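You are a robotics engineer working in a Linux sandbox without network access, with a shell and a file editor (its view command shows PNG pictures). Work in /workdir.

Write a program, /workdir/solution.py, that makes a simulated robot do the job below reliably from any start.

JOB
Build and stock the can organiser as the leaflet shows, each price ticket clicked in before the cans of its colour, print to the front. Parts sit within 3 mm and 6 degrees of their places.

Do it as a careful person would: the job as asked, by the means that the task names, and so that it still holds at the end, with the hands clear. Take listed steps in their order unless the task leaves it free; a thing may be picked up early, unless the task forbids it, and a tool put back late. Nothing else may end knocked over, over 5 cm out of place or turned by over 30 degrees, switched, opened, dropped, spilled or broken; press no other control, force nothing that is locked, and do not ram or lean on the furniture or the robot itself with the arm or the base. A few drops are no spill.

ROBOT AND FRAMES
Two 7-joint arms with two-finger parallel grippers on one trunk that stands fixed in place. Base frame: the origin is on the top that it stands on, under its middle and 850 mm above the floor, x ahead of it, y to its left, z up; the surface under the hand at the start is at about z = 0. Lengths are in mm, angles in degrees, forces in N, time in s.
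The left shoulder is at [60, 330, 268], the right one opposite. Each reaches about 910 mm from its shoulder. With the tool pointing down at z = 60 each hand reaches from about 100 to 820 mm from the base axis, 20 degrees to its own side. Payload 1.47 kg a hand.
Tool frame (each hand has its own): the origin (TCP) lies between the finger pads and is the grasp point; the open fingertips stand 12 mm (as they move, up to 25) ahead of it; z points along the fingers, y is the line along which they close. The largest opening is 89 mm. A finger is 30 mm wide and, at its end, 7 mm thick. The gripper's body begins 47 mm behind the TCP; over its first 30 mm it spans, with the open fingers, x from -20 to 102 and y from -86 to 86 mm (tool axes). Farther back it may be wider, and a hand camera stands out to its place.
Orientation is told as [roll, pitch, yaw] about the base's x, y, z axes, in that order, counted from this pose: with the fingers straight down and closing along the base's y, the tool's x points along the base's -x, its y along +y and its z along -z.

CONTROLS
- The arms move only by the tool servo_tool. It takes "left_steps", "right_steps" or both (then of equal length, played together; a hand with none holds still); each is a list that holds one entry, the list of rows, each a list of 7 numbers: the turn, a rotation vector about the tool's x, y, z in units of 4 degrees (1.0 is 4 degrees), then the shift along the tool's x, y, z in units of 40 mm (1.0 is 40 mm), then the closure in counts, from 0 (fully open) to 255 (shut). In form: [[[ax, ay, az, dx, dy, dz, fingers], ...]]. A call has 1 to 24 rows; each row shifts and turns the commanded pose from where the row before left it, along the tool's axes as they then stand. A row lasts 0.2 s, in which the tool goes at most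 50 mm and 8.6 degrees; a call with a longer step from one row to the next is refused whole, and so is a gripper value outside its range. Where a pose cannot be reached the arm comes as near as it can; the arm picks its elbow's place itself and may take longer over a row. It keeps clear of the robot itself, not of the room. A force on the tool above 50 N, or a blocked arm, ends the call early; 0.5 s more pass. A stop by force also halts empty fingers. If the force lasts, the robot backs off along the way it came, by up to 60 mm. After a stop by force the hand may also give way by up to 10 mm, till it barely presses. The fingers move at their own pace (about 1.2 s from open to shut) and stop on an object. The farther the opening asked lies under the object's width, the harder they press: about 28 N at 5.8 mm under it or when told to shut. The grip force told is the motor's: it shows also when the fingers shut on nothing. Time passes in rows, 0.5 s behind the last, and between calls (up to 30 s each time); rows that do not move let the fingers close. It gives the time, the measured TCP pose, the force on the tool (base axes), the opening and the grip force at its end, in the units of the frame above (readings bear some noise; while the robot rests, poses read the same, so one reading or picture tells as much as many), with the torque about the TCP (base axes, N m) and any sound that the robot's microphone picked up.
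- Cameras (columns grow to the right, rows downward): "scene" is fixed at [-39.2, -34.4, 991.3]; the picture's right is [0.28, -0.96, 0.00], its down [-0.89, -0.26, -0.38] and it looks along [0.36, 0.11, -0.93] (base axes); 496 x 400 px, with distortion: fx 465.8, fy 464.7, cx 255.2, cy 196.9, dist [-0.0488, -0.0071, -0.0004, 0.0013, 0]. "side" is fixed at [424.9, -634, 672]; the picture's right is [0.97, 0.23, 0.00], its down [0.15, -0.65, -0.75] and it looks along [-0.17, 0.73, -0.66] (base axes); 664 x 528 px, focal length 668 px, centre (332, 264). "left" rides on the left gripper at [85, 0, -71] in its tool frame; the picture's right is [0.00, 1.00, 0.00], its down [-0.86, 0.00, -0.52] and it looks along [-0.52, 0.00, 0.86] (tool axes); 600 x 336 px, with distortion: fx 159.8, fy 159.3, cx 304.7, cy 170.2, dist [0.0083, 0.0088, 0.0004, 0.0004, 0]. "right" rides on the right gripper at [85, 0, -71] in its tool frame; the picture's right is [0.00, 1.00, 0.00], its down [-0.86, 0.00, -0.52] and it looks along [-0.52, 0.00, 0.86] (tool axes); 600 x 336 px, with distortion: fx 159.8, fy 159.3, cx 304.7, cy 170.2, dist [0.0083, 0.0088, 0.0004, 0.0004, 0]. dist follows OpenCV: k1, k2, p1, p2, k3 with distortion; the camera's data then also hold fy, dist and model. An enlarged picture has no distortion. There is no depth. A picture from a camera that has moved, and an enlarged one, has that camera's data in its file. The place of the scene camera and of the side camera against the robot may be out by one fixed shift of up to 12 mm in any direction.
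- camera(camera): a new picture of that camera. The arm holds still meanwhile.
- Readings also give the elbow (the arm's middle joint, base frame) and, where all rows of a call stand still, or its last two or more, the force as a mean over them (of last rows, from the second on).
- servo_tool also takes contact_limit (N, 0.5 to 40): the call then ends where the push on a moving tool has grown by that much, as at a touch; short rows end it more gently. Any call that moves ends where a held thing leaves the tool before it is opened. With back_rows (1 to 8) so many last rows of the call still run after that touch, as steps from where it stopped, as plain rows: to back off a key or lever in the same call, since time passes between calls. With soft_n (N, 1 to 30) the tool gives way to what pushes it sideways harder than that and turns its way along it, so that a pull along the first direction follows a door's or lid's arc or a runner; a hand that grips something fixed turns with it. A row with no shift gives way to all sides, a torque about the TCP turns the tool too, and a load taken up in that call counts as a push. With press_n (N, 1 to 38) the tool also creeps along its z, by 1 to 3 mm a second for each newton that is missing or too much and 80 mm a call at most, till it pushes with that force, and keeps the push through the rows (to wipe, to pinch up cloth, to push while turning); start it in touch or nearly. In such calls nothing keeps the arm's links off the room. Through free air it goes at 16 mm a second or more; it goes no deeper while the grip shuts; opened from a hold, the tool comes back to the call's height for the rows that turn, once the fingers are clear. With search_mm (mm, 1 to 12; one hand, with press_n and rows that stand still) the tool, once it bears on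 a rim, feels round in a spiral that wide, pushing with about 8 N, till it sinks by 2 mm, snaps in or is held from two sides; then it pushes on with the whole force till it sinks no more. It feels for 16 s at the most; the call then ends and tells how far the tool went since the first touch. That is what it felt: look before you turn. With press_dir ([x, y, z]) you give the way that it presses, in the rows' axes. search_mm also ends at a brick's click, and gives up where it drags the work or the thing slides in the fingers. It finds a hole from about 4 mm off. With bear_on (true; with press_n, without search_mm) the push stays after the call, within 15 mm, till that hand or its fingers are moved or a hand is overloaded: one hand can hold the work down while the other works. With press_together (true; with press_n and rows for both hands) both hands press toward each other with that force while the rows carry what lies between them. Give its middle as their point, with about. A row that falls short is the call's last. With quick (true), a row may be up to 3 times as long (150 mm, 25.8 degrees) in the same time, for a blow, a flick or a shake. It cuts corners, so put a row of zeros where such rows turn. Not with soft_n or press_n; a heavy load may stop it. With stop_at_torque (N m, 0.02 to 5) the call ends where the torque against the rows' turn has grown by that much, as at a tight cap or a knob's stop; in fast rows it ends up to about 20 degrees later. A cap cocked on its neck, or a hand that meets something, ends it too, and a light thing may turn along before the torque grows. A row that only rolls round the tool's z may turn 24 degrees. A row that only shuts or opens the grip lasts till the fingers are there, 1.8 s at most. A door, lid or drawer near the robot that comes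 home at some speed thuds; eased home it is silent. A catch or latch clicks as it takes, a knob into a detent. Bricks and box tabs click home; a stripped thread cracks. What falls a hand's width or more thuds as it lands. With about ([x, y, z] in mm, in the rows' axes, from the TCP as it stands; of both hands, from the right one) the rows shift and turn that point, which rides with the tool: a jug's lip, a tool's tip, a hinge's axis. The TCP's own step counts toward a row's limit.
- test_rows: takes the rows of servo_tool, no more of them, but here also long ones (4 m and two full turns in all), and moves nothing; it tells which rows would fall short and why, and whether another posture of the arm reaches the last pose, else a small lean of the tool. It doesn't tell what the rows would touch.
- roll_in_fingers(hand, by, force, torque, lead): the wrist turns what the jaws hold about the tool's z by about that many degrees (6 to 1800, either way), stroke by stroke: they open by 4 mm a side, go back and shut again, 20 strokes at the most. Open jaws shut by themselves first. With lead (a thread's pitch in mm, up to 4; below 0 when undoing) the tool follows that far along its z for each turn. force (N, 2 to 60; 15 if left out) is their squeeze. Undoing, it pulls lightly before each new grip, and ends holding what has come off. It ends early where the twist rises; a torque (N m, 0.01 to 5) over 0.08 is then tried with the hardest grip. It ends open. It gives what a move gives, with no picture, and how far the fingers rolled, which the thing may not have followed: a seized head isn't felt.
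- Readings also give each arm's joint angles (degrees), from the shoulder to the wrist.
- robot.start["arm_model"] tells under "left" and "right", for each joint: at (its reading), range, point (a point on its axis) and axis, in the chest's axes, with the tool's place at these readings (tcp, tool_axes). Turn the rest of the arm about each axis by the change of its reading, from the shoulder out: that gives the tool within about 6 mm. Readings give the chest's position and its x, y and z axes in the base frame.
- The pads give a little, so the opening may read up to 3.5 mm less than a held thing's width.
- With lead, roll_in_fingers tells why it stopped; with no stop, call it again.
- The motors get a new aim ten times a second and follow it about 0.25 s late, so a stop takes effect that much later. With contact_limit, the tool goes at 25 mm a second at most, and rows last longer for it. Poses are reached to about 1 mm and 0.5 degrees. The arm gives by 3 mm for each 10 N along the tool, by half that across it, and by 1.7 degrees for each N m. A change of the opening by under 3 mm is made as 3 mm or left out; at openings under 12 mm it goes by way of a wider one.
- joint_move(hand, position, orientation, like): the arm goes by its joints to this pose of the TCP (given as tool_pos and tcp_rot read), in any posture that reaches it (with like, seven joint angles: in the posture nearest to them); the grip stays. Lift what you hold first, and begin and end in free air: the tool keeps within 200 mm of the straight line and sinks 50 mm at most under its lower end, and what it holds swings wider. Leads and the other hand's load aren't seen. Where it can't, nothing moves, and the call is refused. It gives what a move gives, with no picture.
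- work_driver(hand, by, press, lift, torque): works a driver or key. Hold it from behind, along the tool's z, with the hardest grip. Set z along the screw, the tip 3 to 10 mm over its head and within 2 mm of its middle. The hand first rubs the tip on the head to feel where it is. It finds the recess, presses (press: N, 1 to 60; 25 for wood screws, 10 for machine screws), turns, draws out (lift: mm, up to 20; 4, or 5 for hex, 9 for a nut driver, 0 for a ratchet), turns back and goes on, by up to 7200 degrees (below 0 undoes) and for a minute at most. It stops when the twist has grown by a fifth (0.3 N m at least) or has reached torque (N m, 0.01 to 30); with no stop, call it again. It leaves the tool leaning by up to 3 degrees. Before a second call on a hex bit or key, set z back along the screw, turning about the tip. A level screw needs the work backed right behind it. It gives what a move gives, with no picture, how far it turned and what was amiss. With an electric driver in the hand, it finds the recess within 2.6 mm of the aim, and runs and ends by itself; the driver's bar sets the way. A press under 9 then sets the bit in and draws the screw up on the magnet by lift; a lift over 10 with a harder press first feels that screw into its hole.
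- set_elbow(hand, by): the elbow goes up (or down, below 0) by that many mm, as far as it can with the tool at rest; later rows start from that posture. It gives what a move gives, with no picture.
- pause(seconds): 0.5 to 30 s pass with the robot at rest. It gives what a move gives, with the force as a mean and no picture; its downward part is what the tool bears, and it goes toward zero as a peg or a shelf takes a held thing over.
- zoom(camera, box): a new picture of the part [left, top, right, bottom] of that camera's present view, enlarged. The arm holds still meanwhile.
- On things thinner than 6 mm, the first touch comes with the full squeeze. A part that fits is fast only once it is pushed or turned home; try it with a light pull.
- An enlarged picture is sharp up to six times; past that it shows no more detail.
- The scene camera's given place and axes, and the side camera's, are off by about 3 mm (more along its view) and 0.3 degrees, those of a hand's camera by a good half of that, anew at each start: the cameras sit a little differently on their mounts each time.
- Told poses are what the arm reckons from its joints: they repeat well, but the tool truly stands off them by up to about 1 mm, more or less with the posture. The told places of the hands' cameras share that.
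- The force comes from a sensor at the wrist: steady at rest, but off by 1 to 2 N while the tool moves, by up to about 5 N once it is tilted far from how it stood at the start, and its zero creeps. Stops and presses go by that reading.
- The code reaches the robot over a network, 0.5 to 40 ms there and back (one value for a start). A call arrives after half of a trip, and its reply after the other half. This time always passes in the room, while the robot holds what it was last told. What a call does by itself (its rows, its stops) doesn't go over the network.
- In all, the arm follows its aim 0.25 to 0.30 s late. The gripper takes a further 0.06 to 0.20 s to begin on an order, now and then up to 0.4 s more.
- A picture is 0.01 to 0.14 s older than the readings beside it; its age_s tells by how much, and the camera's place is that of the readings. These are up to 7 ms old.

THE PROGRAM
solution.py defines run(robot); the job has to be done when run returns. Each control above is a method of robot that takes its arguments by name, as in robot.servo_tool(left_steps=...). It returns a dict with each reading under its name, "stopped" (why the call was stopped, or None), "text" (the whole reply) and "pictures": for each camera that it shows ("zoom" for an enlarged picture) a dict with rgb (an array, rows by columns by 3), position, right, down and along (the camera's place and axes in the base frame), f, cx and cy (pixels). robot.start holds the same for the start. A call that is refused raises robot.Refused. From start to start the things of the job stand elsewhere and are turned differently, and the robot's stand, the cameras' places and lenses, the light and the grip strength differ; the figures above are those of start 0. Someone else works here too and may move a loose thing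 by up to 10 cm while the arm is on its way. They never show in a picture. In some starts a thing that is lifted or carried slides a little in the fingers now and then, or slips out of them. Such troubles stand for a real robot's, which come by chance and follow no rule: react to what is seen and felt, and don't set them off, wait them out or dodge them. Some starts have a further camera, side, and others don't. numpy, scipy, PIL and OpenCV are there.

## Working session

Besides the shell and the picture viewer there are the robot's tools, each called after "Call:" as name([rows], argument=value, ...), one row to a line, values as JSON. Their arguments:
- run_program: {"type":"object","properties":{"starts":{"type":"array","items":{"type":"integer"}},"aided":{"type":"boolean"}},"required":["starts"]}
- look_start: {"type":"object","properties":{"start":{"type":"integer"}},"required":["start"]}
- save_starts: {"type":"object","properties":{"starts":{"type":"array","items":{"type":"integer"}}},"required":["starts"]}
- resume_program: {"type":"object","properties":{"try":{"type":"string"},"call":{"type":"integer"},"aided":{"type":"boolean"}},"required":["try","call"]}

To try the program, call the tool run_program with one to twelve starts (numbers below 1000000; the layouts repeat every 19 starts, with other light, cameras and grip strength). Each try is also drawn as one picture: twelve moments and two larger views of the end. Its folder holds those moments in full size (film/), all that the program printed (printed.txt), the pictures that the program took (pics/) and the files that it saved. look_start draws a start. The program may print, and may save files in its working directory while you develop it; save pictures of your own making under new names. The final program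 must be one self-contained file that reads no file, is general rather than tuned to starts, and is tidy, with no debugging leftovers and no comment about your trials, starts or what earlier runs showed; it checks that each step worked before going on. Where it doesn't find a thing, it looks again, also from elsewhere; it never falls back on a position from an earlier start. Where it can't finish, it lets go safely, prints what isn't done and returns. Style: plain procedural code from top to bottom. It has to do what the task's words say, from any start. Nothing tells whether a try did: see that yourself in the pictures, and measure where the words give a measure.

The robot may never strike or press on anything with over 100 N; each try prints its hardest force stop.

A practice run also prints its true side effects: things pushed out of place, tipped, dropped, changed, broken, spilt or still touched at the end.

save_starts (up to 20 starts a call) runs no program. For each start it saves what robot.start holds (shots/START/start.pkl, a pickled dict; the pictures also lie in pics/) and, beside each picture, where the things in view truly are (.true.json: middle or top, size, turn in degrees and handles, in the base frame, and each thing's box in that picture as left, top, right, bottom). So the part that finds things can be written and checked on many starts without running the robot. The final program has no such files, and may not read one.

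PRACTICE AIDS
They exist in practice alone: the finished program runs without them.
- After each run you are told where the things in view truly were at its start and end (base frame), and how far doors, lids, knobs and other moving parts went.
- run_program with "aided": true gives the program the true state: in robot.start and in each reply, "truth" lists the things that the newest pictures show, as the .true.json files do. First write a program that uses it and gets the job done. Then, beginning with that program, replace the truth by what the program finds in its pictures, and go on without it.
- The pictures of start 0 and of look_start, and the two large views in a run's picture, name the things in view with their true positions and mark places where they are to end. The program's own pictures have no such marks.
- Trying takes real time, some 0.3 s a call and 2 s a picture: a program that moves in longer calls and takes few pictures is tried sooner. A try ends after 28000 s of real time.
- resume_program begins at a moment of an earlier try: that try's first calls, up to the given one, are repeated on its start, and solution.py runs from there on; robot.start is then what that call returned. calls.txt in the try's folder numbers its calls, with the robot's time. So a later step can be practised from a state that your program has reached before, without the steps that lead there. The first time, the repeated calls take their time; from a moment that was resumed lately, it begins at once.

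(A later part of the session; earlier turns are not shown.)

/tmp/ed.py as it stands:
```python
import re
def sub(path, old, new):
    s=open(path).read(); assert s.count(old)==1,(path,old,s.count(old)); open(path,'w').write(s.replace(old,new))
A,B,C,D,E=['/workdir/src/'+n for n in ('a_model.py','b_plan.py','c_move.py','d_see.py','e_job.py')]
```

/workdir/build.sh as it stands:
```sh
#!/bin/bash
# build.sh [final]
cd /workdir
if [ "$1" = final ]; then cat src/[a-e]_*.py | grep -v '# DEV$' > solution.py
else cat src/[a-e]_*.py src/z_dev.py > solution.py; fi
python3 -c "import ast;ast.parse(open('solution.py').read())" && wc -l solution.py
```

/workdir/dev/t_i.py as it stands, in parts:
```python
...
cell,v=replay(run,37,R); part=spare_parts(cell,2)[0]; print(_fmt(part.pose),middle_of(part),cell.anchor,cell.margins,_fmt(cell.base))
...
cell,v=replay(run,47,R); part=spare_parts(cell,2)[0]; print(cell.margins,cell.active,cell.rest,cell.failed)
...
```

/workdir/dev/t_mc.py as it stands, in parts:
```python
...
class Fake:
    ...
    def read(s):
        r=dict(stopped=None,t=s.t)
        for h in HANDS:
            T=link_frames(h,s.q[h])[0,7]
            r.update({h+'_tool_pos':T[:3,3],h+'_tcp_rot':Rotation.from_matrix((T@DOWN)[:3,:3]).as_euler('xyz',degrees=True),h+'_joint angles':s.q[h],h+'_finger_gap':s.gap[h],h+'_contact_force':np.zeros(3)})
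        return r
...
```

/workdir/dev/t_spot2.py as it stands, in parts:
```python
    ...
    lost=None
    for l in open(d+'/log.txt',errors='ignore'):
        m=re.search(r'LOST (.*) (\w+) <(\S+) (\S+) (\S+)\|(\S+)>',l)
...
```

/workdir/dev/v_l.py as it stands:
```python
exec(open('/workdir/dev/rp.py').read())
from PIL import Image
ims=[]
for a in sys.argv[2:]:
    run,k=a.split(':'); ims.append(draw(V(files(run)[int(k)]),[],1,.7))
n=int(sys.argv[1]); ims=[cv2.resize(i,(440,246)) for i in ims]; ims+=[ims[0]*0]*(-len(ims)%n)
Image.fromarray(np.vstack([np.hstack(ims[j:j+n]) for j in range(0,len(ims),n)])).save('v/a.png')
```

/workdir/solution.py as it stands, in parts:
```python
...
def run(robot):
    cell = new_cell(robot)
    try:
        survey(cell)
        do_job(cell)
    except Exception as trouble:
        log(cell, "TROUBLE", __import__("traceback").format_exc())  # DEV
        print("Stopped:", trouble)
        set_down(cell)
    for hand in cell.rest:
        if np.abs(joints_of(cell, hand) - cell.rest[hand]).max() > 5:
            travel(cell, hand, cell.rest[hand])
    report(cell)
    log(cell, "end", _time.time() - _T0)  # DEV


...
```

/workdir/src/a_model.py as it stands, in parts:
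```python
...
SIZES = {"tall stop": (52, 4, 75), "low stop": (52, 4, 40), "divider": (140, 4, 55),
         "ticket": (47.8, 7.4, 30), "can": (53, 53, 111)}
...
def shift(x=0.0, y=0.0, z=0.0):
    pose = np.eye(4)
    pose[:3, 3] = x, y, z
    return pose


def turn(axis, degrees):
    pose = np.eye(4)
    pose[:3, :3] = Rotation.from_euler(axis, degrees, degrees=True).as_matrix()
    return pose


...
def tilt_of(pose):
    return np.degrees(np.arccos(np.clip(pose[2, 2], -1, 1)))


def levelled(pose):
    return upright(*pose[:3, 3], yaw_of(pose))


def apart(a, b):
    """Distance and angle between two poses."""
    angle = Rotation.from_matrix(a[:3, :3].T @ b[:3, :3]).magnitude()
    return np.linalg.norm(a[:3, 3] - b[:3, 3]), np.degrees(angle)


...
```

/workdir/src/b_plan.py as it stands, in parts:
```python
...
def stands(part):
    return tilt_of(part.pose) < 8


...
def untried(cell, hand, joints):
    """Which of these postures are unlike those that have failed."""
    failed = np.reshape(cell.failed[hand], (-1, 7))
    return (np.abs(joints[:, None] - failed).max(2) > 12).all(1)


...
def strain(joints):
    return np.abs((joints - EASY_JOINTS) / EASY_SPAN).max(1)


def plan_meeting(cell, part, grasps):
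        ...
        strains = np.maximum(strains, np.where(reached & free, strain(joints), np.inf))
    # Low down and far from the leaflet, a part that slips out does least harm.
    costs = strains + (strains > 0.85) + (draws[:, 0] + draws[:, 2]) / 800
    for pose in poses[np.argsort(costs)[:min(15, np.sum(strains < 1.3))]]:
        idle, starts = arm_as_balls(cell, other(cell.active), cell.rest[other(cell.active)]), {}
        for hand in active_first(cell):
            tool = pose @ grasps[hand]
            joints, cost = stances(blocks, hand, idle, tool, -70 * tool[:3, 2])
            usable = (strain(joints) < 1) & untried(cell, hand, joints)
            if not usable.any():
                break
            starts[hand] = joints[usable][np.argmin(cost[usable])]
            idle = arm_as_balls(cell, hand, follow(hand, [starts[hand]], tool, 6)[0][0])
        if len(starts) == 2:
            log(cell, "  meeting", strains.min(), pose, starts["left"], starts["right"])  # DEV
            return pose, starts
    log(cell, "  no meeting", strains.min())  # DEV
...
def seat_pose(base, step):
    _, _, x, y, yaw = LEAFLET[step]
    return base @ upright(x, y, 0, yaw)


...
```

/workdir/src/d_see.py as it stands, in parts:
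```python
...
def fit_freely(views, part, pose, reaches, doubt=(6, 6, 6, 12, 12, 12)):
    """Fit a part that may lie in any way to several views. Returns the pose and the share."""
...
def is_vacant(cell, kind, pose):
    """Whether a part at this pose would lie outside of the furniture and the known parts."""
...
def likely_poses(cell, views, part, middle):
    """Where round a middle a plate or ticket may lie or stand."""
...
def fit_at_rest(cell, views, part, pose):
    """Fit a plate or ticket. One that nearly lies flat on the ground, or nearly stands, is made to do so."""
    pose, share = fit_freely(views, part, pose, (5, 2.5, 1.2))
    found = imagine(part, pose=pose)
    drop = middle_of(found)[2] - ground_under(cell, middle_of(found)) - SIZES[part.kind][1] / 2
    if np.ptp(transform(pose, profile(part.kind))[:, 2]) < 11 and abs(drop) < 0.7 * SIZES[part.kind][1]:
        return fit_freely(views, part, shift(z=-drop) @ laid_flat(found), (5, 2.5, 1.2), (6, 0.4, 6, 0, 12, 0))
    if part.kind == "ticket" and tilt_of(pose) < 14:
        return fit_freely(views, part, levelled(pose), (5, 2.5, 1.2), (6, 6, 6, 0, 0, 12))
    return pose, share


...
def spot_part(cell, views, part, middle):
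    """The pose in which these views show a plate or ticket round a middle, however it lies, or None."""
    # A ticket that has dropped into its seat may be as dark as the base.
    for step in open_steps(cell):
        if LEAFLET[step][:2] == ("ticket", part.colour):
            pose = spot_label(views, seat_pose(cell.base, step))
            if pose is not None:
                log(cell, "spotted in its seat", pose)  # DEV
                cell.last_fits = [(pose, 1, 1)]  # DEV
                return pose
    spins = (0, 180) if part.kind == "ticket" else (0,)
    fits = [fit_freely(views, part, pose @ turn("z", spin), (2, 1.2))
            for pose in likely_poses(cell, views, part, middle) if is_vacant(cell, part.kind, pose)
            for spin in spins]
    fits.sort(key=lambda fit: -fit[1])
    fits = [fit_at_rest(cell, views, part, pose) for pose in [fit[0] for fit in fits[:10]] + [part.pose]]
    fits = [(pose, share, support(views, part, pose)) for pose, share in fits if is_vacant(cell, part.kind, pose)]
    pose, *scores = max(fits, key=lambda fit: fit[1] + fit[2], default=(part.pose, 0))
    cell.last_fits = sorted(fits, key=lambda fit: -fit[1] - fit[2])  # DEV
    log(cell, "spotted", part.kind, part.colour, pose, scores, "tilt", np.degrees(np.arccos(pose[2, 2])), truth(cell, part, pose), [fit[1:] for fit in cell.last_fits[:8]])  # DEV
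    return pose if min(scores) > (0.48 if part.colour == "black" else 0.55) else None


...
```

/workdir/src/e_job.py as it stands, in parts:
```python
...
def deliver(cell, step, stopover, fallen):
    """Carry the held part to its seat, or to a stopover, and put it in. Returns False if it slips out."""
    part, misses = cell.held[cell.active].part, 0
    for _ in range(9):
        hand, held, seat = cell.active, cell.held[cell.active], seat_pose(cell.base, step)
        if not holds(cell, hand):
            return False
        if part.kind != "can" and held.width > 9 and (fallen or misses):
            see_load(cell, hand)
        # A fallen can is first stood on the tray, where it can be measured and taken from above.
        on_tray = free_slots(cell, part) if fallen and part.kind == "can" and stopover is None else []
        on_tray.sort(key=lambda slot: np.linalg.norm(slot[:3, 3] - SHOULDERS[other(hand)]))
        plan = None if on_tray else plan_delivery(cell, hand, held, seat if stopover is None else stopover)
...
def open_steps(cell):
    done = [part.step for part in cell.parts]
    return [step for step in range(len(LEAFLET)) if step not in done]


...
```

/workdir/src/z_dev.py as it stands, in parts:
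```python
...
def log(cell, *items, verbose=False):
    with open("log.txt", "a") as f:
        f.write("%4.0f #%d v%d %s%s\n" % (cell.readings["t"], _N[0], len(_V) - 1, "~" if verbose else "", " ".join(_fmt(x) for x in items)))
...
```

```bash
cd /workdir && grep -H "REFUSED" runs/0[34]*/log.txt | sed -E 's/ +/ /g; s/runs\///; s/\/log.txt//' | cut -c1-150 | awk -F: '{c[$1]++; if(c[$1]<=2) print}' | head -40; cat dev/t_spot2.py; sed -n '/^def untried/,/^def /p;/^def strain/,/^def /p' src/b_plan.py; grep -n "^EASY_JOINTS\|^KEEP_OUT" -A8 src/a_model.py | head -50
```

```text
032_start12:1508 #840 v181 REFUSED left (58.4 -7.8 -85.9 147.0 2.1 105.8 -88.3) it found no way there; nothing moved
034_start18: 187 #150 v36 REFUSED left (30.5 -14.2 4.0 141.3 25.2 87.5 6.4) it found no way there; nothing moved
034_start18: 187 #150 v36 REFUSED left (21.4 -14.3 12.7 141.2 25.6 88.2 6.2) it found no way there; nothing moved
035_start7: 780 #529 v101 REFUSED left (-43.6 -101.4 2.5 155.8 -41.0 112.8 -3.7) it found no way there; nothing moved
035_start7: 780 #529 v101 REFUSED left (-40.8 -101.5 0.93 155.8 -42.5 112.8 -1.3) it found no way there; nothing moved
038_start304: 863 #666 v148 REFUSED left (1.9 -80.0 2.7 146.7 2.9 113.2 63.5) it found no way there; nothing moved
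038_start304: 863 #666 v148 REFUSED left (3.2 -79.9 2.4 146.7 2.5 113.2 64.6) it found no way there; nothing moved
040_start103:1114 #751 v155 REFUSED left (-28.5 -79.6 2.6 146.7 2.7 112.9 33.0) it found no way there; nothing moved
040_start103:1114 #751 v155 REFUSED left (-29.0 -79.6 2.7 146.7 2.9 112.9 32.6) it found no way there; nothing moved
041_start123: 288 #181 v37 REFUSED right (75.7 25.3 -8.1 82.0 -15.5 66.0 -56.1) it found no way there; nothing moved
043_start112: 909 #620 v96 REFUSED right (10.2 -10.8 -10.2 113.9 60.4 89.1 80.5) it found no way there; nothing moved
043_start112: 910 #622 v97 REFUSED right (-2.3 -10.5 0.68 113.9 62.3 91.1 79.2) it found no way there; nothing moved
044_start101: 617 #443 v77 REFUSED right (10.9 -10.8 -9.8 112.1 57.9 88.7 82.5) it found no way there; nothing moved
044_start101: 618 #445 v78 REFUSED right (-1.2 -10.6 0.75 112.0 59.6 90.5 81.5) it found no way there; nothing moved
044_start109: 840 #522 v124 REFUSED left (-45.0 -98.1 -9.6 153.0 -16.3 107.7 -5.9) it found no way there; nothing moved
044_start109: 840 #522 v124 REFUSED left (-46.2 -97.9 -9.1 153.1 -15.8 107.5 -6.9) it found no way there; nothing moved
044_start112: 819 #583 v98 REFUSED right (13.3 -19.2 -7.1 127.4 75.9 82.3 -130.4) it found no way there; nothing moved
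044_start112: 820 #585 v99 REFUSED right (35.5 -21.6 -24.8 127.8 71.0 75.4 -130.5) it found no way there; nothing moved
045_start131: 724 #528 v90 REFUSED left (35.0 -86.6 -11.0 163.5 -11.3 102.8 -118.1) it found no way there; nothing moved
045_start131: 833 #588 v100 REFUSED left (78.4 -68.6 -17.4 157.6 -20.5 91.9 -58.6) it found no way there; nothing moved
045_start132:1248 #795 v135 REFUSED right (-14.2 -79.2 8.0 162.9 7.9 96.2 138.1) it found no way there; nothing moved
045_start132:1248 #795 v135 REFUSED right (-10.9 -78.9 6.2 163.0 6.2 95.8 140.9) it found no way there; nothing moved
045_start142: 272 #180 v34 REFUSED left (0.36 -11.0 -6.9 139.7 90.9 103.0 115.7) it found no way there; nothing moved
045_start142: 272 #180 v34 REFUSED left (19.6 -12.1 -24.8 139.7 89.1 99.3 115.7) it found no way there; nothing moved
from dev.rp import *
from multiprocessing import Pool
import io,contextlib,re
J=[]
for pat in sys.argv[1:]:
  for d in sorted(glob.glob('/workdir/runs/'+pat)):
    lost=None
    for l in open(d+'/log.txt',errors='ignore'):
        m=re.search(r'LOST (.*) (\w+) <(\S+) (\S+) (\S+)\|(\S+)>',l)
        if m: lost=m
        m=re.search(r'v(\d+) spotted',l)
        if m and lost: J.append((os.path.basename(d),int(m.group(1)),lost.group(1),lost.group(2),[float(lost.group(i)) for i in range(3,7)]))
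def middle_from(R,ks,z):
    # hover poses: upright(point, yaw) @ shift(ahead + x) @ DOWN with ahead + x in (-30,-60,10)
    P=[SimpleNamespace(**R[k]['state']).aim[R[k]['camera']] for k in ks]
    best=min((np.ptp([(p@DOWN@shift(-a))[:2,3] for p,a in zip(P,c)],axis=0).sum(),c) for c in product((-30,-60,10),repeat=len(P)))
    return np.r_[(P[0]@DOWN@shift(-best[1][0]))[:2,3],z]
def one(j):
    run,k,kind,col,p=j; R=records(run); ks=[i for i in range(k-3,k+1) if R[i]['why']=='views_over']; cv=[replay(run,i,R) for i in ks]; cell=cv[-1][0]; t0=time.time()
    mid=middle_from(R,ks,16); QUIET[0]=True
    part=new_part(kind,col,upright(*p))
    pose=spot_part(cell,[v for _,v in cv],part,mid)
    out=[];seen=[]
    for f in cell.last_fits:
        if all(apart(f[0],s)[0]>8 or apart(f[0],s)[1]>25 for s in seen) and len(seen)<4: seen.append(f[0]); out.append('%s t%.0f r%.0f '%(_fmt(f[0]),tilt_of(f[0]),np.degrees(np.arcsin(f[0][2,0])))+'/'.join('%.2f'%x for x in f[1:]))
    return f'{run} {k} {kind} {time.time()-t0:.0f}s {"None" if pose is None else "OK  "} '+' ; '.join(out)
from dev.rp import _fmt
with Pool(2) as p:
    for r in p.imap(one,J): print(r.strip(),flush=True)
def untried(cell, hand, joints):
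    """Which of these postures are unlike those that have failed."""
    failed = np.reshape(cell.failed[hand], (-1, 7))
    return (np.abs(joints[:, None] - failed).max(2) > 12).all(1)


def stances_over(cell, hand, part, tool, room):
def strain(joints):
    return np.abs((joints - EASY_JOINTS) / EASY_SPAN).max(1)


def plan_meeting(cell, part, grasps):
64:KEEP_OUT = [
65-    ((-148, 183, 0), (400, 253, 1000)),      # side frame of the shelf
66-    ((-198, 173, 0), (-143, 273, 180)),      # packets that hang on it
67-    ((-800, 305, 0), (400, 400, 1000)),      # curtain
68-    ((322, -1200, 0), (420, 253, 1000)),     # back rail and wall
69-    ((-5, -1200, 0), (182, -665, 280)),      # bottles
70-    ((182, -1200, 0), (330, -730, 280)),
71-    ((-125, -1200, 0), (0, -725, 135))]      # other cans
72-# The leaflet's sheet leans on a stand: its size, its slope, and the boxes that it may be in until it is measured.
--
89:EASY_JOINTS = np.array([35, -5, -15, 110, 0, 70, 0])
90-EASY_SPAN = np.array([75, 45, 80, 48, 100, 52, 160])
91-LINK_CAPSULES = [
92-    (0, (0, 0, -100), (0, 0, 0), 50), (0, (0, 10, 0), (0, -50, 0), 50),
93-    (1, (0, -85, 0), (0, -85, 90), 52), (1, (0, -85, 100), (0, 0, 130), 50),
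94-    (1, (0, 0, 130), (0, 0, 200), 48),
95-    (2, (0, 0, -93), (52, 0, 0), 48), (2, (52, 0, 0), (52, 30, 0), 48), (2, (30, -8, 8), (30, -8, 8), 60),
96-    (3, (0, 75, 0), (-67, 70, 57), 48), (3, (-77, 70, 67), (-77, 0, 77), 46),
97-    (3, (-77, 0, 77), (-77, 0, 177), 46),
```

```bash
cd /workdir && python3 dev/v_l.py 3 045_start152:74 045_start152:75 045_start152:76 045_start152:77 045_start152:78 045_start152:80 2>&1 | tail -3
```

```text
(no output)
```

View /workdir/v/a.png

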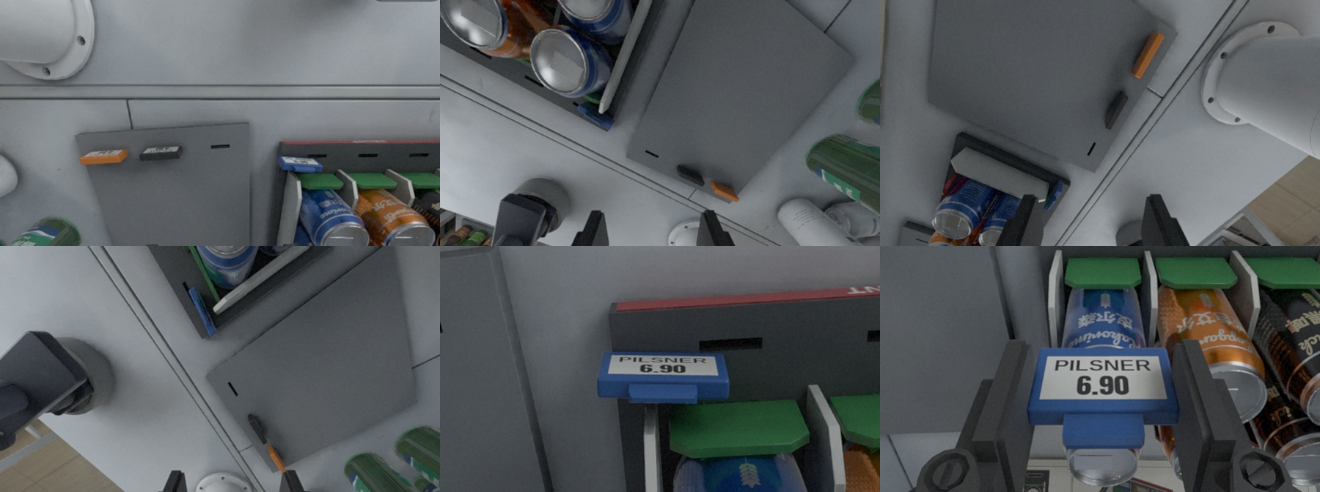

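```bash
cd /workdir && for r in 043_start112 044_start101 044_start112; do grep -B6 -A6 -m1 REFUSED runs/$r/log.txt | sed -E 's/ +/ /g' | cut -c1-170 | grep -E "REFUSED|meeting|HANDED"; echo; done; grep -n "#180\|^180\|^181" runs/045_start142/calls.txt | head; sed -n '176,190p' runs/045_start142/calls.txt | cut -c1-260
```

```text
 899 #615 v95 HANDED OVER True
 907 #619 v96 meeting 0.58 <448.9 -45.8 388.9|3.7> (20.7 -12.8 0.34 110.9 49.5 68.8 13.3) (10.2 -10.8 -10.2 113.9 60.4 89.1 80.5)
 909 #620 v96 REFUSED right (10.2 -10.8 -10.2 113.9 60.4 89.1 80.5) it found no way there; nothing moved
 910 #622 v97 meeting 0.58 <448.9 -45.5 388.9|3.5> (20.5 -13.0 0.36 111.3 50.0 68.7 12.6) (-2.3 -10.5 0.68 113.9 62.3 91.1 79.2)
 910 #622 v97 REFUSED right (-2.3 -10.5 0.68 113.9 62.3 91.1 79.2) it found no way there; nothing moved

 608 #438 v76 HANDED OVER True
 615 #442 v77 meeting 0.55 <448.9 -45.5 388.1|3.9> (21.9 -11.8 0.15 108.4 46.0 69.7 16.5) (10.9 -10.8 -9.8 112.1 57.9 88.7 82.5)
 617 #443 v77 REFUSED right (10.9 -10.8 -9.8 112.1 57.9 88.7 82.5) it found no way there; nothing moved
 618 #445 v78 meeting 0.55 <448.9 -45.2 388.1|3.9> (21.9 -11.9 0.15 108.6 46.2 69.7 16.3) (-1.2 -10.6 0.75 112.0 59.6 90.5 81.5)
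 618 #445 v78 REFUSED right (-1.2 -10.6 0.75 112.0 59.6 90.5 81.5) it found no way there; nothing moved

 813 #578 v97 HANDED OVER True
 817 #582 v98 meeting 0.84 <406.0 16.6 424.4|156.6> (-1.8 -7.0 -2.8 132.9 86.6 105.5 118.8) (13.3 -19.2 -7.1 127.4 75.9 82.3 -130.4)
 819 #583 v98 REFUSED right (13.3 -19.2 -7.1 127.4 75.9 82.3 -130.4) it found no way there; nothing moved
 820 #585 v99 meeting 0.83 <406.3 17.1 423.7|157.8> (-1.3 -6.8 -3.3 132.7 86.4 105.5 116.3) (35.5 -21.6 -24.8 127.8 71.0 75.4 -130.5)
 820 #585 v99 REFUSED right (35.5 -21.6 -24.8 127.8 71.0 75.4 -130.5) it found no way there; nothing moved

180:180 272.4 s servo_tool
181:181 284.5 s joint_move
176 264.4 s servo_tool
177 266.6 s servo_tool
178 268.1 s joint_move
179 269.7 s joint_move
180 272.4 s servo_tool
181 284.5 s joint_move
182 285.9 s servo_tool
183 287.5 s joint_move
184 289.1 s joint_move
185 290.1 s servo_tool
186 292.7 s servo_tool
187 294.0 s servo_tool
188 295.2 s servo_tool
189 297.2 s servo_tool
190 299.5 s joint_move
```

```bash
cd /workdir && cat > /tmp/e2.py <<'EOF'
exec(open('/tmp/ed.py').read())
sub(B,'''usable = (strain(joints) < 1) & untried(cell, hand, joints)''','''usable = (strain(joints) < 1) & untried(cell, hand, joints).all()''')
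sub(E,'''    for _ in range(9):
        hand, held, seat =''','''    for _ in range(14):
        hand, held, seat =''')
sub(D,'''    spins = (0, 180) if part.kind == "ticket" else (0,)
    fits = [fit_freely(views, part, pose @ turn("z", spin), (2, 1.2))
            for pose in likely_poses(cell, views, part, middle) if is_vacant(cell, part.kind, pose)
            for spin in spins]
    fits.sort(key=lambda fit: -fit[1])
    fits = [fit_at_rest(cell, views, part, pose) for pose in [fit[0] for fit in fits[:10]] + [part.pose]]
''','''    spins = (0, 180) if part.kind == "ticket" else (0,)
    fits = [fit_freely(views, part, pose @ turn("z", spin), (2, 1.2))
            for pose in likely_poses(cell, views, part, middle) if is_vacant(cell, part.kind, pose)
            for spin in spins]
    poses = [fit[0] for fit in sorted(fits, key=lambda fit: -fit[1])[:10]] + [part.pose]
    on_head = [pose @ shift(z=SIZES[part.kind][2]) @ turn("y", 180) for pose in poses[:3]]
    fits = [fit_at_rest(cell, views, part, pose) for pose in poses + on_head]
''')
sub(D,'''"tilt", np.degrees(np.arccos(pose[2, 2])),''','''"tilt", tilt_of(pose),''')
EOF
python3 /tmp/e2.py && ./build.sh && export OMP_NUM_THREADS=1 OPENBLAS_NUM_THREADS=1 && timeout 550 python3 -m dev.t_spot2 '045*' | cut -c1-230
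```

```text
2646 solution.py
045_start119 75 ticket 9s None <191.9 -176.7 -5.8|-90.0> t88 r0 0.22/0.17 ; <218.1 -176.7 -4.8|90.0> t92 r-0 0.22/0.17 ; <191.8 -220.4 -6.2|-90.0> t87 r-1 0.20/0.17 ; <218.0 -220.5 -4.9|90.0> t93 r0 0.20/0.17
045_start119 79 ticket 10s None <182.8 -362.4 44.5|-120.2> t175 r-4 0.21/0.21 ; <182.4 -363.6 44.9|58.1> t173 r7 0.20/0.20 ; <167.6 -352.6 19.3|-82.8> t15 r-15 0.24/0.16 ; <192.1 -176.9 -5.2|-90.4> t87 r1 0.23/0.17
045_start119 83 ticket 9s None <192.3 -220.2 -6.0|-90.2> t83 r-2 0.21/0.17 ; <218.3 -220.4 -2.8|89.8> t97 r2 0.21/0.17 ; <192.0 -176.7 -5.8|-90.0> t88 r1 0.20/0.17 ; <218.2 -176.7 -4.7|90.0> t92 r-1 0.20/0.17
045_start119 87 ticket 12s OK   <173.3 -379.5 21.9|130.0> t91 r-89 0.68/0.67 ; <173.2 -379.5 21.7|-51.4> t91 r89 0.52/0.52 ; <163.8 -406.4 22.4|-107.0> t88 r88 0.49/0.50 ; <172.6 -383.3 37.1|73.9> t139 r-41 0.46/0.40
045_start120 30 low stop 7s OK   <130.7 256.7 2.1|124.9> t90 r0 0.65/0.71 ; <130.7 256.7 2.1|-55.1> t90 r-0 0.65/0.71 ; <149.7 252.0 2.3|-146.9> t90 r-0 0.46/0.45 ; <390.6 283.3 10.9|84.2> t13 r-8 0.34/0.37
045_start120 41 low stop 7s OK   <103.5 220.3 2.2|124.3> t90 r-0 0.91/0.88 ; <105.8 240.1 2.0|35.2> t90 r0 0.51/0.44 ; <122.5 215.6 0.3|-151.1> t87 r-12 0.44/0.43 ; <105.7 217.7 7.6|-60.9> t94 r-54 0.36/0.43
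045_start120 123 ticket 8s None <383.4 187.0 19.3|-14.8> t96 r21 0.61/0.35 ; <382.6 185.0 17.6|161.7> t88 r-25 0.40/0.21 ; <251.4 185.4 21.7|-89.5> t90 r-0 0.32/0.26 ; <291.7 195.6 10.7|-9.5> t85 r5 0.50/0.05
045_start120 127 ticket 9s OK   <298.5 -130.0 14.5|85.5> t93 r23 0.85/0.87 ; <298.5 -130.0 14.4|-94.4> t92 r-23 0.52/0.42 ; <328.4 -131.8 13.1|-94.6> t88 r-23 0.53/0.37 ; <244.5 -79.2 15.3|-86.5> t0 r0 0.03/0.00
045_start120 132 ticket 10s OK   <292.6 -134.4 12.3|74.9> t90 r20 0.85/0.87 ; <292.6 -134.4 12.3|-105.1> t90 r-20 0.52/0.43 ; <321.5 -142.2 12.4|-105.3> t90 r-20 0.53/0.37 ; <298.5 -136.0 7.8|77.7> t0 r0 0.27/0.23
045_start120 137 ticket 11s OK   <292.0 -135.6 3.9|76.6> t90 r0 0.78/0.85 ; <321.3 -142.5 3.9|-103.3> t90 r-0 0.45/0.39 ; <296.6 -137.3 -0.1|77.0> t20 r-11 0.19/0.16
045_start120 142 ticket 13s None <291.8 -135.8 3.8|76.8> t90 r-0 0.49/0.55 ; <320.0 -141.3 4.1|-101.8> t74 r-6 0.38/0.40 ; <288.6 -132.4 -8.5|79.0> t24 r8 0.20/0.16
045_start120 146 ticket 12s OK   <292.0 -135.6 3.8|77.4> t90 r0 0.66/0.71 ; <320.1 -142.2 -5.0|-105.2> t63 r-3 0.46/0.38 ; <290.9 -133.8 -8.2|72.9> t22 r2 0.22/0.13
045_start120 151 ticket 11s OK   <257.0 -136.9 4.1|77.0> t90 r0 0.69/0.76 ; <286.5 -143.9 6.9|-104.2> t86 r-11 0.41/0.41 ; <280.3 -142.3 -14.1|76.2> t0 r0 0.36/0.34
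045_start121 76 ticket 12s OK   <247.1 21.0 35.5|-51.3> t58 r43 0.64/0.67 ; <246.1 21.4 35.0|121.6> t58 r-50 0.50/0.55 ; <252.8 42.6 49.7|127.7> t124 r-43 0.48/0.55 ; <251.9 23.5 21.0|161.2> t80 r25 0.44/0.36
045_start124 81 ticket 12s OK   <251.1 -26.9 20.3|112.2> t90 r0 0.84/0.89 ; <251.5 -26.8 20.0|-68.0> t90 r-0 0.81/0.81 ; <226.4 -37.0 20.2|-68.0> t90 r0 0.56/0.50 ; <212.0 -124.3 16.0|-88.0> t0 r0 0.00/0.00
045_start125 81 ticket 11s OK   <242.0 -136.6 44.3|79.6> t179 r0 0.67/0.68 ; <241.8 -136.6 16.1|-100.4> t0 r0 0.68/0.66 ; <241.7 -136.5 16.4|79.6> t0 r0 0.56/0.53 ; <241.9 -136.6 44.7|-100.2> t180 r0 0.54/0.52
045_start128 73 ticket 10s OK   <216.6 -16.3 4.2|-109.4> t90 r0 0.65/0.78 ; <216.7 -16.3 4.0|70.6> t90 r-0 0.43/0.48 ; <187.9 -6.3 1.6|71.4> t73 r0 0.42/0.45 ; <199.5 -85.6 16.0|-90.3> t0 r0 0.00/0.00
045_start129 74 ticket 11s OK   <276.2 193.9 41.8|40.5> t90 r90 0.69/0.70 ; <276.4 193.6 41.9|-97.7> t90 r-90 0.49/0.43 ; <277.0 221.3 40.2|-108.7> t85 r-85 0.44/0.36 ; <275.9 198.6 54.2|85.4> t142 r38 0.34/0.37
045_start129 79 ticket 9s OK   <244.3 194.1 15.2|178.8> t91 r-29 0.75/0.75 ; <244.4 194.1 14.8|-1.2> t91 r29 0.43/0.42 ; <245.0 224.2 15.0|-1.6> t91 r29 0.44/0.32 ; <357.0 203.9 -1.8|6.2> t88 r1 0.53/0.07
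045_start131 89 ticket 12s OK   <147.8 309.2 3.8|72.6> t90 r-0 0.76/0.82 ; <162.4 304.0 26.5|72.2> t159 r2 0.51/0.40 ; <147.8 309.2 3.8|-107.4> t90 r0 0.46/0.44 ; <176.3 300.3 3.7|-107.2> t90 r0 0.43/0.37
045_start131 94 ticket 13s OK   <147.8 309.3 3.8|72.4> t90 r0 0.74/0.77 ; <174.9 300.4 8.2|-108.2> t107 r-2 0.47/0.43 ; <147.8 309.3 3.8|-107.6> t90 r0 0.45/0.41 ; <260.0 255.2 21.7|0.4> t90 r-0 0.30/0.17
045_start131 99 ticket 12s OK   <182.7 285.6 4.0|72.4> t90 r-0 0.77/0.85 ; <182.7 285.6 4.0|-107.6> t90 r0 0.46/0.42 ; <209.8 276.9 11.4|-107.4> t111 r-1 0.41/0.36 ; <244.8 249.8 15.7|90.4> t98 r-0 0.45/0.18
045_start131 104 ticket 12s OK   <182.7 285.8 4.0|72.4> t90 r0 0.80/0.84 ; <182.7 285.8 4.0|-107.6> t90 r0 0.49/0.42 ; <211.4 276.9 3.9|-107.2> t90 r-0 0.48/0.34 ; <323.0 373.4 20.3|-8.2> t0 r0 0.28/0.29
045_start131 109 ticket 13s OK   <183.6 309.1 4.0|72.4> t90 r0 0.79/0.86 ; <190.4 306.3 22.0|72.8> t138 r2 0.53/0.40 ; <183.6 309.1 4.0|-107.6> t90 r-0 0.48/0.43 ; <212.5 300.1 3.9|-107.4> t90 r0 0.46/0.36
045_start131 114 ticket 13s OK   <183.6 309.2 3.9|72.5> t90 r0 0.80/0.87 ; <183.6 309.2 3.9|-107.5> t90 r0 0.49/0.44 ; <210.9 300.5 11.2|-107.7> t111 r0 0.43/0.36 ; <281.9 247.2 22.6|-97.3> t87 r12 0.39/0.18
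045_start131 119 ticket 13s OK   <183.7 309.2 4.1|72.5> t90 r0 0.75/0.84 ; <183.7 309.2 4.1|-107.5> t90 r-0 0.45/0.42 ; <212.3 300.3 3.9|-107.4> t90 r-0 0.44/0.36 ; <175.5 302.3 2.0|72.3> t20 r-6 0.18/0.09
045_start131 124 ticket 12s OK   <173.3 263.1 4.1|72.4> t90 r-0 0.81/0.86 ; <173.3 263.1 4.1|-107.6> t90 r0 0.49/0.44 ; <201.9 254.1 3.9|-107.4> t90 r-0 0.45/0.34 ; <244.8 252.9 16.2|89.3> t97 r-1 0.45/0.10
045_start132 28 tall stop 8s OK   <254.4 415.8 51.8|85.0> t115 r65 0.89/0.80 ; <254.4 415.9 51.8|-95.0> t115 r-65 0.89/0.80 ; <258.1 476.6 23.0|84.8> t65 r65 0.78/0.82 ; <258.1 476.4 23.3|-95.3> t65 r-65 0.75/0.82
045_start132 85 ticket 10s OK   <278.9 -197.0 20.1|-149.3> t90 r-0 0.81/0.77 ; <278.9 -197.1 20.0|30.7> t90 r0 0.49/0.42 ; <263.5 -171.0 19.9|30.7> t90 r0 0.46/0.40 ; <198.2 -271.0 16.0|-91.9> t0 r0 0.00/0.00
045_start132 95 ticket 12s None <323.1 -48.4 53.1|-102.6> t177 r3 0.37/0.37 ; <323.1 -48.2 20.6|77.1> t0 r0 0.37/0.29 ; <303.5 -42.7 16.1|-12.5> t92 r-1 0.37/0.28 ; <173.5 -272.4 3.4|-90.1> t90 r-0 0.34/0.29
045_start132 99 ticket 13s None <216.9 -344.5 6.2|161.8> t80 r18 0.57/0.45 ; <226.3 -319.6 13.2|-20.9> t110 r-1 0.53/0.38 ; <223.1 -333.3 28.0|176.6> t157 r-3 0.37/0.38 ; <171.2 -227.5 -4.5|88.2> t80 r4 0.39/0.35
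045_start132 103 ticket 13s None <227.0 -340.2 20.7|178.7> t93 r-1 0.41/0.30 ; <227.8 -322.3 43.8|178.4> t163 r-0 0.42/0.22 ; <172.8 -225.5 3.4|86.8> t90 r0 0.32/0.28 ; <174.2 -224.5 3.5|-90.3> t90 r-0 0.32/0.23
045_start132 107 ticket 13s None <218.0 -335.3 17.1|-169.6> t160 r-20 0.49/0.38 ; <220.2 -324.5 32.3|-175.4> t169 r-10 0.49/0.33 ; <224.3 -321.2 3.1|10.7> t25 r19 0.43/0.35 ; <170.9 -272.0 3.4|-89.6> t90 r-0 0.33/0.34
045_start132 111 ticket 11s None <118.3 33.7 23.8|-102.9> t0 r0 0.52/0.32 ; <118.3 34.0 24.7|77.1> t0 r0 0.45/0.32 ; <136.9 39.2 27.3|176.5> t83 r75 0.38/0.32 ; <333.7 68.9 15.5|82.2> t0 r0 0.35/0.29
045_start132 115 ticket 12s None <482.1 -98.1 58.5|-87.5> t175 r-5 0.50/0.34 ; <484.0 -97.1 14.8|91.8> t0 r0 0.50/0.31 ; <484.3 -106.4 46.3|-85.7> t158 r-22 0.45/0.34 ; <484.2 -97.1 15.2|-88.3> t0 r0 0.45/0.26
045_start132 119 ticket 13s None <216.2 -347.2 3.5|157.8> t90 r0 0.64/0.45 ; <227.2 -319.6 3.6|-21.8> t90 r-0 0.50/0.32 ; <216.2 -347.2 3.5|-22.2> t90 r0 0.40/0.25 ; <202.7 -188.3 17.6|-103.7> t0 r0 0.16/0.09
045_start132 123 ticket 12s None <215.9 12.2 1.1|85.6> t75 r1 0.65/0.33 ; <130.8 -0.4 5.8|-14.4> t79 r-4 0.52/0.34 ; <132.4 71.5 8.8|-103.0> t108 r1 0.58/0.19 ; <127.2 49.2 11.3|-103.1> t96 r1 0.52/0.22
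045_start132 127 ticket 12s None <481.1 -64.5 44.1|-89.6> t170 r9 0.52/0.41 ; <481.2 -64.6 44.0|90.6> t171 r-8 0.48/0.42 ; <483.5 -73.6 15.0|92.1> t0 r0 0.52/0.35 ; <483.2 -67.7 15.7|-88.8> t0 r0 0.48/0.34
045_start132 129 ticket 10s None <315.4 -63.6 48.0|83.2> t155 r25 0.32/0.26 ; <320.9 -51.8 24.3|-99.5> t21 r-20 0.39/0.19 ; <478.0 -62.2 48.2|96.2> t168 r-8 0.30/0.25 ; <476.7 -62.9 19.4|-88.2> t0 r0 0.28/0.27
045_start132 134 ticket 12s OK   <215.8 -347.2 4.1|158.0> t90 r0 0.69/0.51 ; <227.0 -319.2 4.0|-22.2> t90 r0 0.57/0.33 ; <215.8 -347.2 4.0|-22.0> t90 r0 0.42/0.25 ; <172.8 -227.6 3.5|-90.1> t90 r0 0.29/0.24
045_start132 139 ticket 13s OK   <199.4 -346.0 3.9|164.7> t90 r-0 0.69/0.52 ; <199.2 -345.9 2.8|160.1> t125 r17 0.58/0.44 ; <207.4 -316.9 3.8|-15.4> t90 r0 0.55/0.29 ; <204.5 -340.4 20.2|175.0> t104 r-17 0.38/0.38
045_start137 62 tall stop 8s OK   <397.0 199.9 18.2|90.8> t1 r0 0.90/0.82 ; <397.0 199.9 18.2|-89.2> t1 r-0 0.90/0.82 ; <396.8 199.3 85.8|90.6> t179 r1 0.58/0.40 ; <396.8 199.3 85.7|-89.4> t179 r-1 0.58/0.40
045_start137 102 ticket 12s OK   <247.9 192.0 41.5|26.3> t90 r89 0.70/0.72 ; <248.1 191.8 41.8|-103.2> t91 r-89 0.53/0.38 ; <247.2 219.6 39.8|-100.4> t84 r-84 0.44/0.38 ; <245.4 192.9 40.3|98.3> t15 r-9 0.39/0.26
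045_start137 107 ticket 10s OK   <222.4 190.3 14.0|-179.6> t90 r-29 0.72/0.76 ; <222.5 190.2 13.9|0.3> t89 r29 0.44/0.39 ; <337.9 231.3 12.5|-173.6> t104 r-2 0.74/0.00 ; <221.2 220.4 17.1|-0.6> t92 r36 0.44/0.26
045_start152 77 ticket 12s OK   <213.0 -35.5 19.2|-92.9> t0 r0 0.68/0.66 ; <212.8 -35.5 47.8|86.3> t179 r1 0.60/0.62 ; <212.8 -35.2 17.7|87.7> t0 r0 0.56/0.54 ; <223.5 -35.8 20.5|-93.6> t22 r-1 0.53/0.33
```

```bash
cd /workdir && sed -n '/^def empty_slots/,/^def /p' src/*.py | head -12; cat > /tmp/e3.py <<'EOF'
exec(open('/tmp/ed.py').read())
sub(D,'''    poses = [fit[0] for fit in sorted(fits, key=lambda fit: -fit[1])[:10]] + [part.pose]
    on_head = [pose @ shift(z=SIZES[part.kind][2]) @ turn("y", 180) for pose in poses[:3]]
    fits = [fit_at_rest(cell, views, part, pose) for pose in poses + on_head]
''','''    fits.sort(key=lambda fit: -fit[1])
    fits = [fit_at_rest(cell, views, part, pose) for pose in [fit[0] for fit in fits[:10]] + [part.pose]]
''')
sub(D,'''        return fit_freely(views, part, levelled(pose), (5, 2.5, 1.2), (6, 6, 6, 0, 0, 12))
    return pose, share
''','''        pose, share = fit_freely(views, part, levelled(pose), (5, 2.5, 1.2), (6, 6, 6, 0, 0, 12))
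        slots = [slot for _, slot in cell.vacated] + [seat_pose(cell.base, step) for step in open_steps(cell)]
        # Where there is no slot for its tab, it stands on its head.
        if all(apart(pose, slot)[0] > 14 for slot in slots + ([part.pose] if stands(part) else [])):
            pose = pose @ shift(z=SIZES["ticket"][2]) @ turn("y", 180)
    return pose, share
''')
EOF
python3 /tmp/e3.py && ./build.sh && export OMP_NUM_THREADS=1 OPENBLAS_NUM_THREADS=1 && timeout 550 python3 -m dev.t_spot2 '045_start152' '045_start125' '043_start110' | cut -c1-230; sed -n '/^def stands/,/^def /p' src/b_plan.py | head -3; sed -n '/18 ticket/,$p' runs/045_start131/log.txt | sed -E 's/ +/ /g' | grep -E "ticket black (left|right)|on the part|dragged|GRIP|REFUSED|reached|STOP|seen" | cut -c1-150
```

```text
def empty_slots(cell):
    taken = [part.step for part in cell.parts]
    return [seat_pose(np.eye(4), step) @ shift(tab)
            for step, (kind, *_) in enumerate(LEAFLET) if step not in taken for tab in TABS[kind]]


def fit_base(cell, view, pose, reaches=(5, 2.5, 1.2)):
2649 solution.py
045_start152 77 ticket 11s OK   <213.0 -35.5 49.2|87.1> t180 r-0 0.68/0.64 ; <212.8 -35.2 47.7|-92.3> t180 r-0 0.56/0.48 ; <223.5 -35.8 20.5|-93.6> t22 r-1 0.53/0.33 ; <193.0 -135.4 15.0|-86.6> t0 r0 0.05/0.00
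045_start125 81 ticket 10s OK   <241.8 -136.6 46.1|79.6> t180 r-0 0.68/0.67 ; <241.7 -136.5 46.4|-100.4> t180 r-0 0.56/0.51 ; <240.4 -144.0 40.3|-83.2> t74 r74 0.34/0.38 ; <249.7 -86.9 17.8|-92.5> t0 r0 0.10/0.10
043_start110 78 ticket 8s None <192.8 -71.8 -5.3|-90.2> t76 r1 0.27/0.17 ; <218.2 -71.8 1.4|89.8> t105 r-1 0.27/0.17 ; <192.1 -28.7 -4.5|-89.9> t91 r1 0.24/0.17 ; <196.1 -27.9 3.5|-90.7> t90 r-0 0.18/0.05
043_start110 82 ticket 8s None <192.7 -72.0 -5.0|-89.8> t77 r2 0.27/0.17 ; <192.1 -28.4 -4.2|-90.2> t89 r1 0.25/0.17 ; <195.6 -27.2 3.7|-90.9> t90 r-0 0.18/0.13 ; <172.7 55.0 14.3|-90.2> t136 r0 0.17/0.01
043_start110 86 ticket 8s None <193.1 -72.1 -5.6|-90.2> t76 r2 0.27/0.17 ; <194.9 -27.5 3.4|-95.2> t99 r-11 0.26/0.16 ; <192.3 -29.1 -4.7|-89.1> t91 r3 0.24/0.17 ; <185.6 -27.0 20.4|-89.8> t177 r1 0.20/0.00
043_start110 90 ticket 11s OK   <179.8 -271.7 29.8|66.3> t180 r-0 0.75/0.62 ; <179.7 -271.8 29.5|-113.8> t180 r-0 0.72/0.51 ; <178.0 -280.4 20.9|95.3> t82 r-81 0.44/0.38 ; <176.7 -281.3 21.0|-105.9> t77 r77 0.42/0.40
def stands(part):
    return tilt_of(part.pose) < 8

 660 #489 v83 18 ticket black left lean 7 cost 18.5 None
 665 #494 v84 seen <197.9 7.6 16.0|-94.2> 0.87 (1.1 0.03) 0.01 
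 670 #496 v84 ~ reached 0.77 (0.00 -0.20 0.20)
 699 #520 v89 18 ticket black left lean pushing cost 18.6 None
 716 #523 v90 seen None 0.00 False False 
 718 #525 v90 on the part None (-0.60 0.00 0.30)
 718 #525 v90 dragged (0.00 0.00 0.00) (-0.60 0.00 0.30)
 724 #528 v90 REFUSED left (35.0 -86.6 -11.0 163.5 -11.3 102.8 -118.1) it found no way there; nothing moved
 750 #549 v94 18 ticket black left lean drawing cost 8.3 None
 780 #559 v95 seen <147.8 310.0 3.3|72.5> 0.56 (0.81 0.18) 90.0 
 785 #561 v95 on the part 0.45 (-0.50 1.4 1.0)
 793 #565 v95 dragged (35.4 -24.3 0.00) (-2.6 2.5 5.8)
 809 #579 v99 18 ticket black left lean (fallen 35.0 1 40.0 2.4 2) cost 68.6 None
 828 #585 v100 seen <182.5 286.2 3.5|72.6> 0.72 (0.82 0.24) 90.0 
 832 #587 v100 reached None (-0.20 1.2 0.00)
 832 #587 v100 GRIP FAILED None <189.8 276.7 50.5|-107.4> 50.8
 833 #588 v100 REFUSED left (78.4 -68.6 -17.4 157.6 -20.5 91.9 -58.6) it found no way there; nothing moved
 848 #601 v104 18 ticket black right lean drawing cost 4.5 None
 880 #612 v105 seen <182.6 286.2 3.8|72.5> 0.84 (0.41 0.06) 90.0 
 885 #614 v105 on the part -0.48 (-0.40 0.10 1.4)
 890 #617 v105 dragged (1.0 23.3 0.00) (0.10 -3.3 9.2)
 916 #637 v109 18 ticket black left lean (fallen 35.0 1 40.0 2.8 2) cost 68.3 None
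 932 #641 v110 seen <183.5 309.5 3.9|72.5> 0.94 (0.40 0.16) 90.0 
 935 #643 v110 reached None (0.00 -0.70 -0.40)
 935 #643 v110 GRIP FAILED None <194.7 312.4 55.2|-107.5> 50.8
 950 #656 v114 18 ticket black left lean (fallen 35.0 1 40.0 2.6 2) cost 68.8 None
 965 #660 v115 seen <183.5 308.7 3.4|72.6> 0.93 (0.69 0.19) 90.0 
 968 #662 v115 reached None (0.30 -0.60 -0.60)
 968 #662 v115 GRIP FAILED None <194.7 311.6 55.9|72.3> 50.8
 986 #676 v119 18 ticket black right lean drawing cost 7.3 None
1015 #686 v120 seen <183.5 309.5 3.8|72.5> 0.82 (0.42 0.05) 90.0 
1019 #688 v120 on the part -0.43 (-0.30 -0.10 1.7)
1028 #693 v120 dragged (-9.2 -44.8 0.10) (2.3 1.8 7.8)
1056 #714 v124 18 ticket black left lean (fallen 35.0 1 40.0 8.5 2) cost 56.5 None
1072 #718 v125 seen <173.1 262.9 4.0|72.6> 0.94 (0.29 0.21) 90.0 
1076 #720 v125 reached -1.3 (-0.30 1.3 0.90)
1149 #769 v130 seen <250.6 322.9 18.0|-90.4> 0.57 (0.55 0.23) 0.07 
1162 #778 v133 seen <391.5 189.4 18.2|-90.5> 0.95 (0.61 0.68) 0.21 
1165 #781 v134 seen <307.4 255.2 18.0|1.0> 0.53 (0.94 2.1) 0.00 
1170 #785 v135 seen <307.6 254.9 18.0|-3.0> 0.45 (0.36 4.0) 0.00 
1175 #787 v135 ~ reached 0.04 (0.30 0.10 0.50)
1183 #796 v136 seen <305.5 255.5 18.0|-2.0> 0.44 (0.86 1.0) 0.00 
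```

```bash
cd /workdir && cat > dev/slips.py <<'EOF'
import glob,re,sys,collections
tot=collections.Counter(); n=0
for f in sorted(sum((glob.glob(f'/workdir/runs/{p}*/log.txt') for p in sys.argv[1:]),[])):
    L=open(f,errors='ignore').read().split('\n'); kind=None; forced=False; out=[]; n+=1
    pr=open(f.replace('log.txt','printed.txt')).read()
    for l in L:
        x=re.sub(r'^\s*\d+ #\d+ (v\d+ )?','',l).strip()
        m=re.match(r'(\d+) (ticket|can|tall stop|low stop|divider)',x)
        if m: kind=m.group(2); forced=False; t0=int(l.split()[0])
        if x.startswith('FORCED DROP'): forced=True
        if x.startswith('SLIPPED') and not forced: out.append(f'{kind}@{l.split()[0]}'+('T' if 'thud' in x else '')); tot[kind]+=1
    if out: print(f[14:-8], 'ok ' if 'built and stocked' in pr else 'FAIL', out)
print(n,tot)
EOF
python3 dev/slips.py 028 029 030 031 038 039 040 041 042 043 044 045
```

```text
028_start100 ok  ['can@366']
028_start106 ok  ['divider@345']
028_start108 ok  ['can@513']
028_start111 FAIL ['divider@292', 'can@555']
029_start117 ok  ['divider@243T']
029_start122 ok  ['divider@314']
029_start126 ok  ['low stop@139', 'low stop@149', 'divider@307']
029_start127 ok  ['low stop@176T']
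029_start130 ok  ['tall stop@112T', 'divider@336']
030_start141 ok  ['can@562T', 'can@594T']
031_start209 FAIL ['low stop@169T']
031_start212 ok  ['low stop@154']
031_start213 ok  ['can@388']
031_start221 FAIL ['tall stop@89']
031_start222 FAIL ['divider@260']
038_start304 FAIL ['divider@300', 'can@470', 'can@517T']
038_start307 ok  ['low stop@158T']
038_start309 ok  ['can@399', 'can@412']
038_start311 FAIL ['can@535']
038_start313 ok  ['low stop@357T', 'can@692']
039_start311 ok  ['tall stop@88', 'tall stop@131T', 'can@611T']
041_start106 ok  ['tall stop@112T', 'can@700T']
041_start108 ok  ['tall stop@76T', 'tall stop@155', 'can@512']
041_start109 FAIL ['low stop@223', 'low stop@265']
041_start110 FAIL ['divider@221', 'can@406']
041_start111 ok  ['divider@282']
041_start113 FAIL ['low stop@253']
041_start122 FAIL ['low stop@245', 'can@904', 'can@1143']
042_start380 FAIL ['divider@329', 'ticket@668']
042_start382 FAIL ['ticket@679T']
042_start383 ok  ['can@444']
042_start386 FAIL ['divider@272', 'divider@324T']
042_start387 ok  ['divider@334']
042_start391 ok  ['divider@304']
043_start100 ok  ['low stop@175', 'can@396']
043_start106 ok  ['low stop@187']
043_start108 FAIL ['can@387', 'ticket@575T', 'ticket@870T', 'ticket@1554T']
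043_start109 FAIL ['can@400T', 'can@547']
043_start110 FAIL ['divider@275']
044_start100 FAIL ['tall stop@63', 'tall stop@333T', 'tall stop@370T', 'can@805']
044_start106 FAIL ['low stop@183T', 'divider@315']
044_start108 FAIL ['tall stop@100', 'low stop@209', 'ticket@832T']
044_start109 FAIL ['low stop@174T', 'low stop@251T']
045_start120 ok  ['low stop@145', 'can@660', 'can@953']
045_start121 ok  ['can@399']
045_start129 ok  ['low stop@157']
045_start132 ok  ['tall stop@118T', 'low stop@269', 'can@539', 'ticket@882T']
045_start137 ok  ['can@491T', 'can@678T']
045_start152 FAIL ['low stop@219']
123 Counter({'can': 30, 'low stop': 21, 'divider': 17, 'tall stop': 12, 'ticket': 7})
```

```bash
cd /workdir && cat > /tmp/e4.py <<'EOF'
exec(open('/tmp/ed.py').read())
sub(E,'''    for hand in cell.rest:
        if np.abs(joints_of''','''    for hand in list(cell.rest) * 2:
        if np.abs(joints_of''')
EOF
python3 /tmp/e4.py && ./build.sh && export OMP_NUM_THREADS=1 OPENBLAS_NUM_THREADS=1 && (timeout 560 python3 dev/t_mc.py 1909 1910 & timeout 560 python3 dev/t_mc.py 1928 1929; wait) | cut -c1-200; ./build.sh final && python3 dev/lint.py solution.py 115; grep -n "DEV\|log(\|truth" solution.py; cp -r src src_bak_045; head -30 solution.py
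```

```text
2649 solution.py
1909 ok near 60 32 28 19 17 slid 0 x0 maxcost 32 tight 1 stopovers 0 t 446 cpu 40 [] ['NO sheet left 30']
1928 ok near 60 30 26 19 18 slid 0 x0 maxcost 33 tight 1 stopovers 0 t 442 cpu 41 [] ['NO sheet left 30']
2533 solution.py
unused top []
unused in search {'score'}
undefined []
long [(1860, 119), (2223, 117)]
lines 2533 functions 205
no doc ['furniture_blocks', 'run']
"""Build and stock the can organiser.

The hand cameras find the rack, the base, the cans and the tickets by fitting their outlines. Then the
leaflet's steps are done in order: each part is measured, gripped, carried, put in by feel and checked.
Parts that slip out are looked for and picked up again; parts that lean or stand aside are righted.

Lengths are in mm and angles in degrees. A pose is a 4 x 4 matrix in the robot's base frame.
A part's own frame lies in the middle of its body's lower face, x along its width and z up.
"""
from functools import lru_cache
from itertools import islice, product
from types import SimpleNamespace

import cv2
import numpy as np
from scipy.ndimage import gaussian_filter
from scipy.optimize import least_squares
from scipy.spatial.distance import cdist
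from scipy.spatial.transform import Rotation

HANDS = ("left", "right")
PLATES = ("tall stop", "low stop", "divider")

# Width, thickness and height of each body, the cut at its top corners, and where its tabs are.
SIZES = {"tall stop": (52, 4, 75), "low stop": (52, 4, 40), "divider": (140, 4, 55),
         "ticket": (47.8, 7.4, 30), "can": (53, 53, 111)}
CORNER_CUTS = {"tall stop": 8, "low stop": 8, "divider": 15, "ticket": 1}
TABS = {"tall stop": (0,), "low stop": (0,), "divider": (-40, 40), "ticket": (0,), "can": ()}
TAB_WIDTH, TAB_DEPTH = 24, 10
SLOT_SIZE = (24.6, 4.6)
```

```bash
cd /workdir && sed -n '1860p;2223p' solution.py; sed -n '/^def furniture_blocks/,/^def /p' src/a_model.py
```

```text
    if score > least and is_clear(cell, part) and colour in missing(cell, part.kind) and part.colour in (colour, None):
    """Bring the tab of a part that is held by its ends into its slot. It is tapped about: rubbed, it would swing."""
def furniture_blocks(cell, margin=0):
    if cell.anchor is None:
        return []
    found = [box(cell.anchor + low - margin, cell.anchor + high + margin, LINK_BERTH)
             for low, high in KEEP_OUT + SHEET_ZONE * (cell.sheet is None)]
    if cell.sheet is not None:
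        back = cell.sheet @ shift(z=-SHEET_SIZE[2] - margin)
        found.append(block(back, np.add(SHEET_SIZE, 2 * margin), berth=LINK_BERTH))
    return found


def obstacles(cell, without=None, spread=0.0):
```

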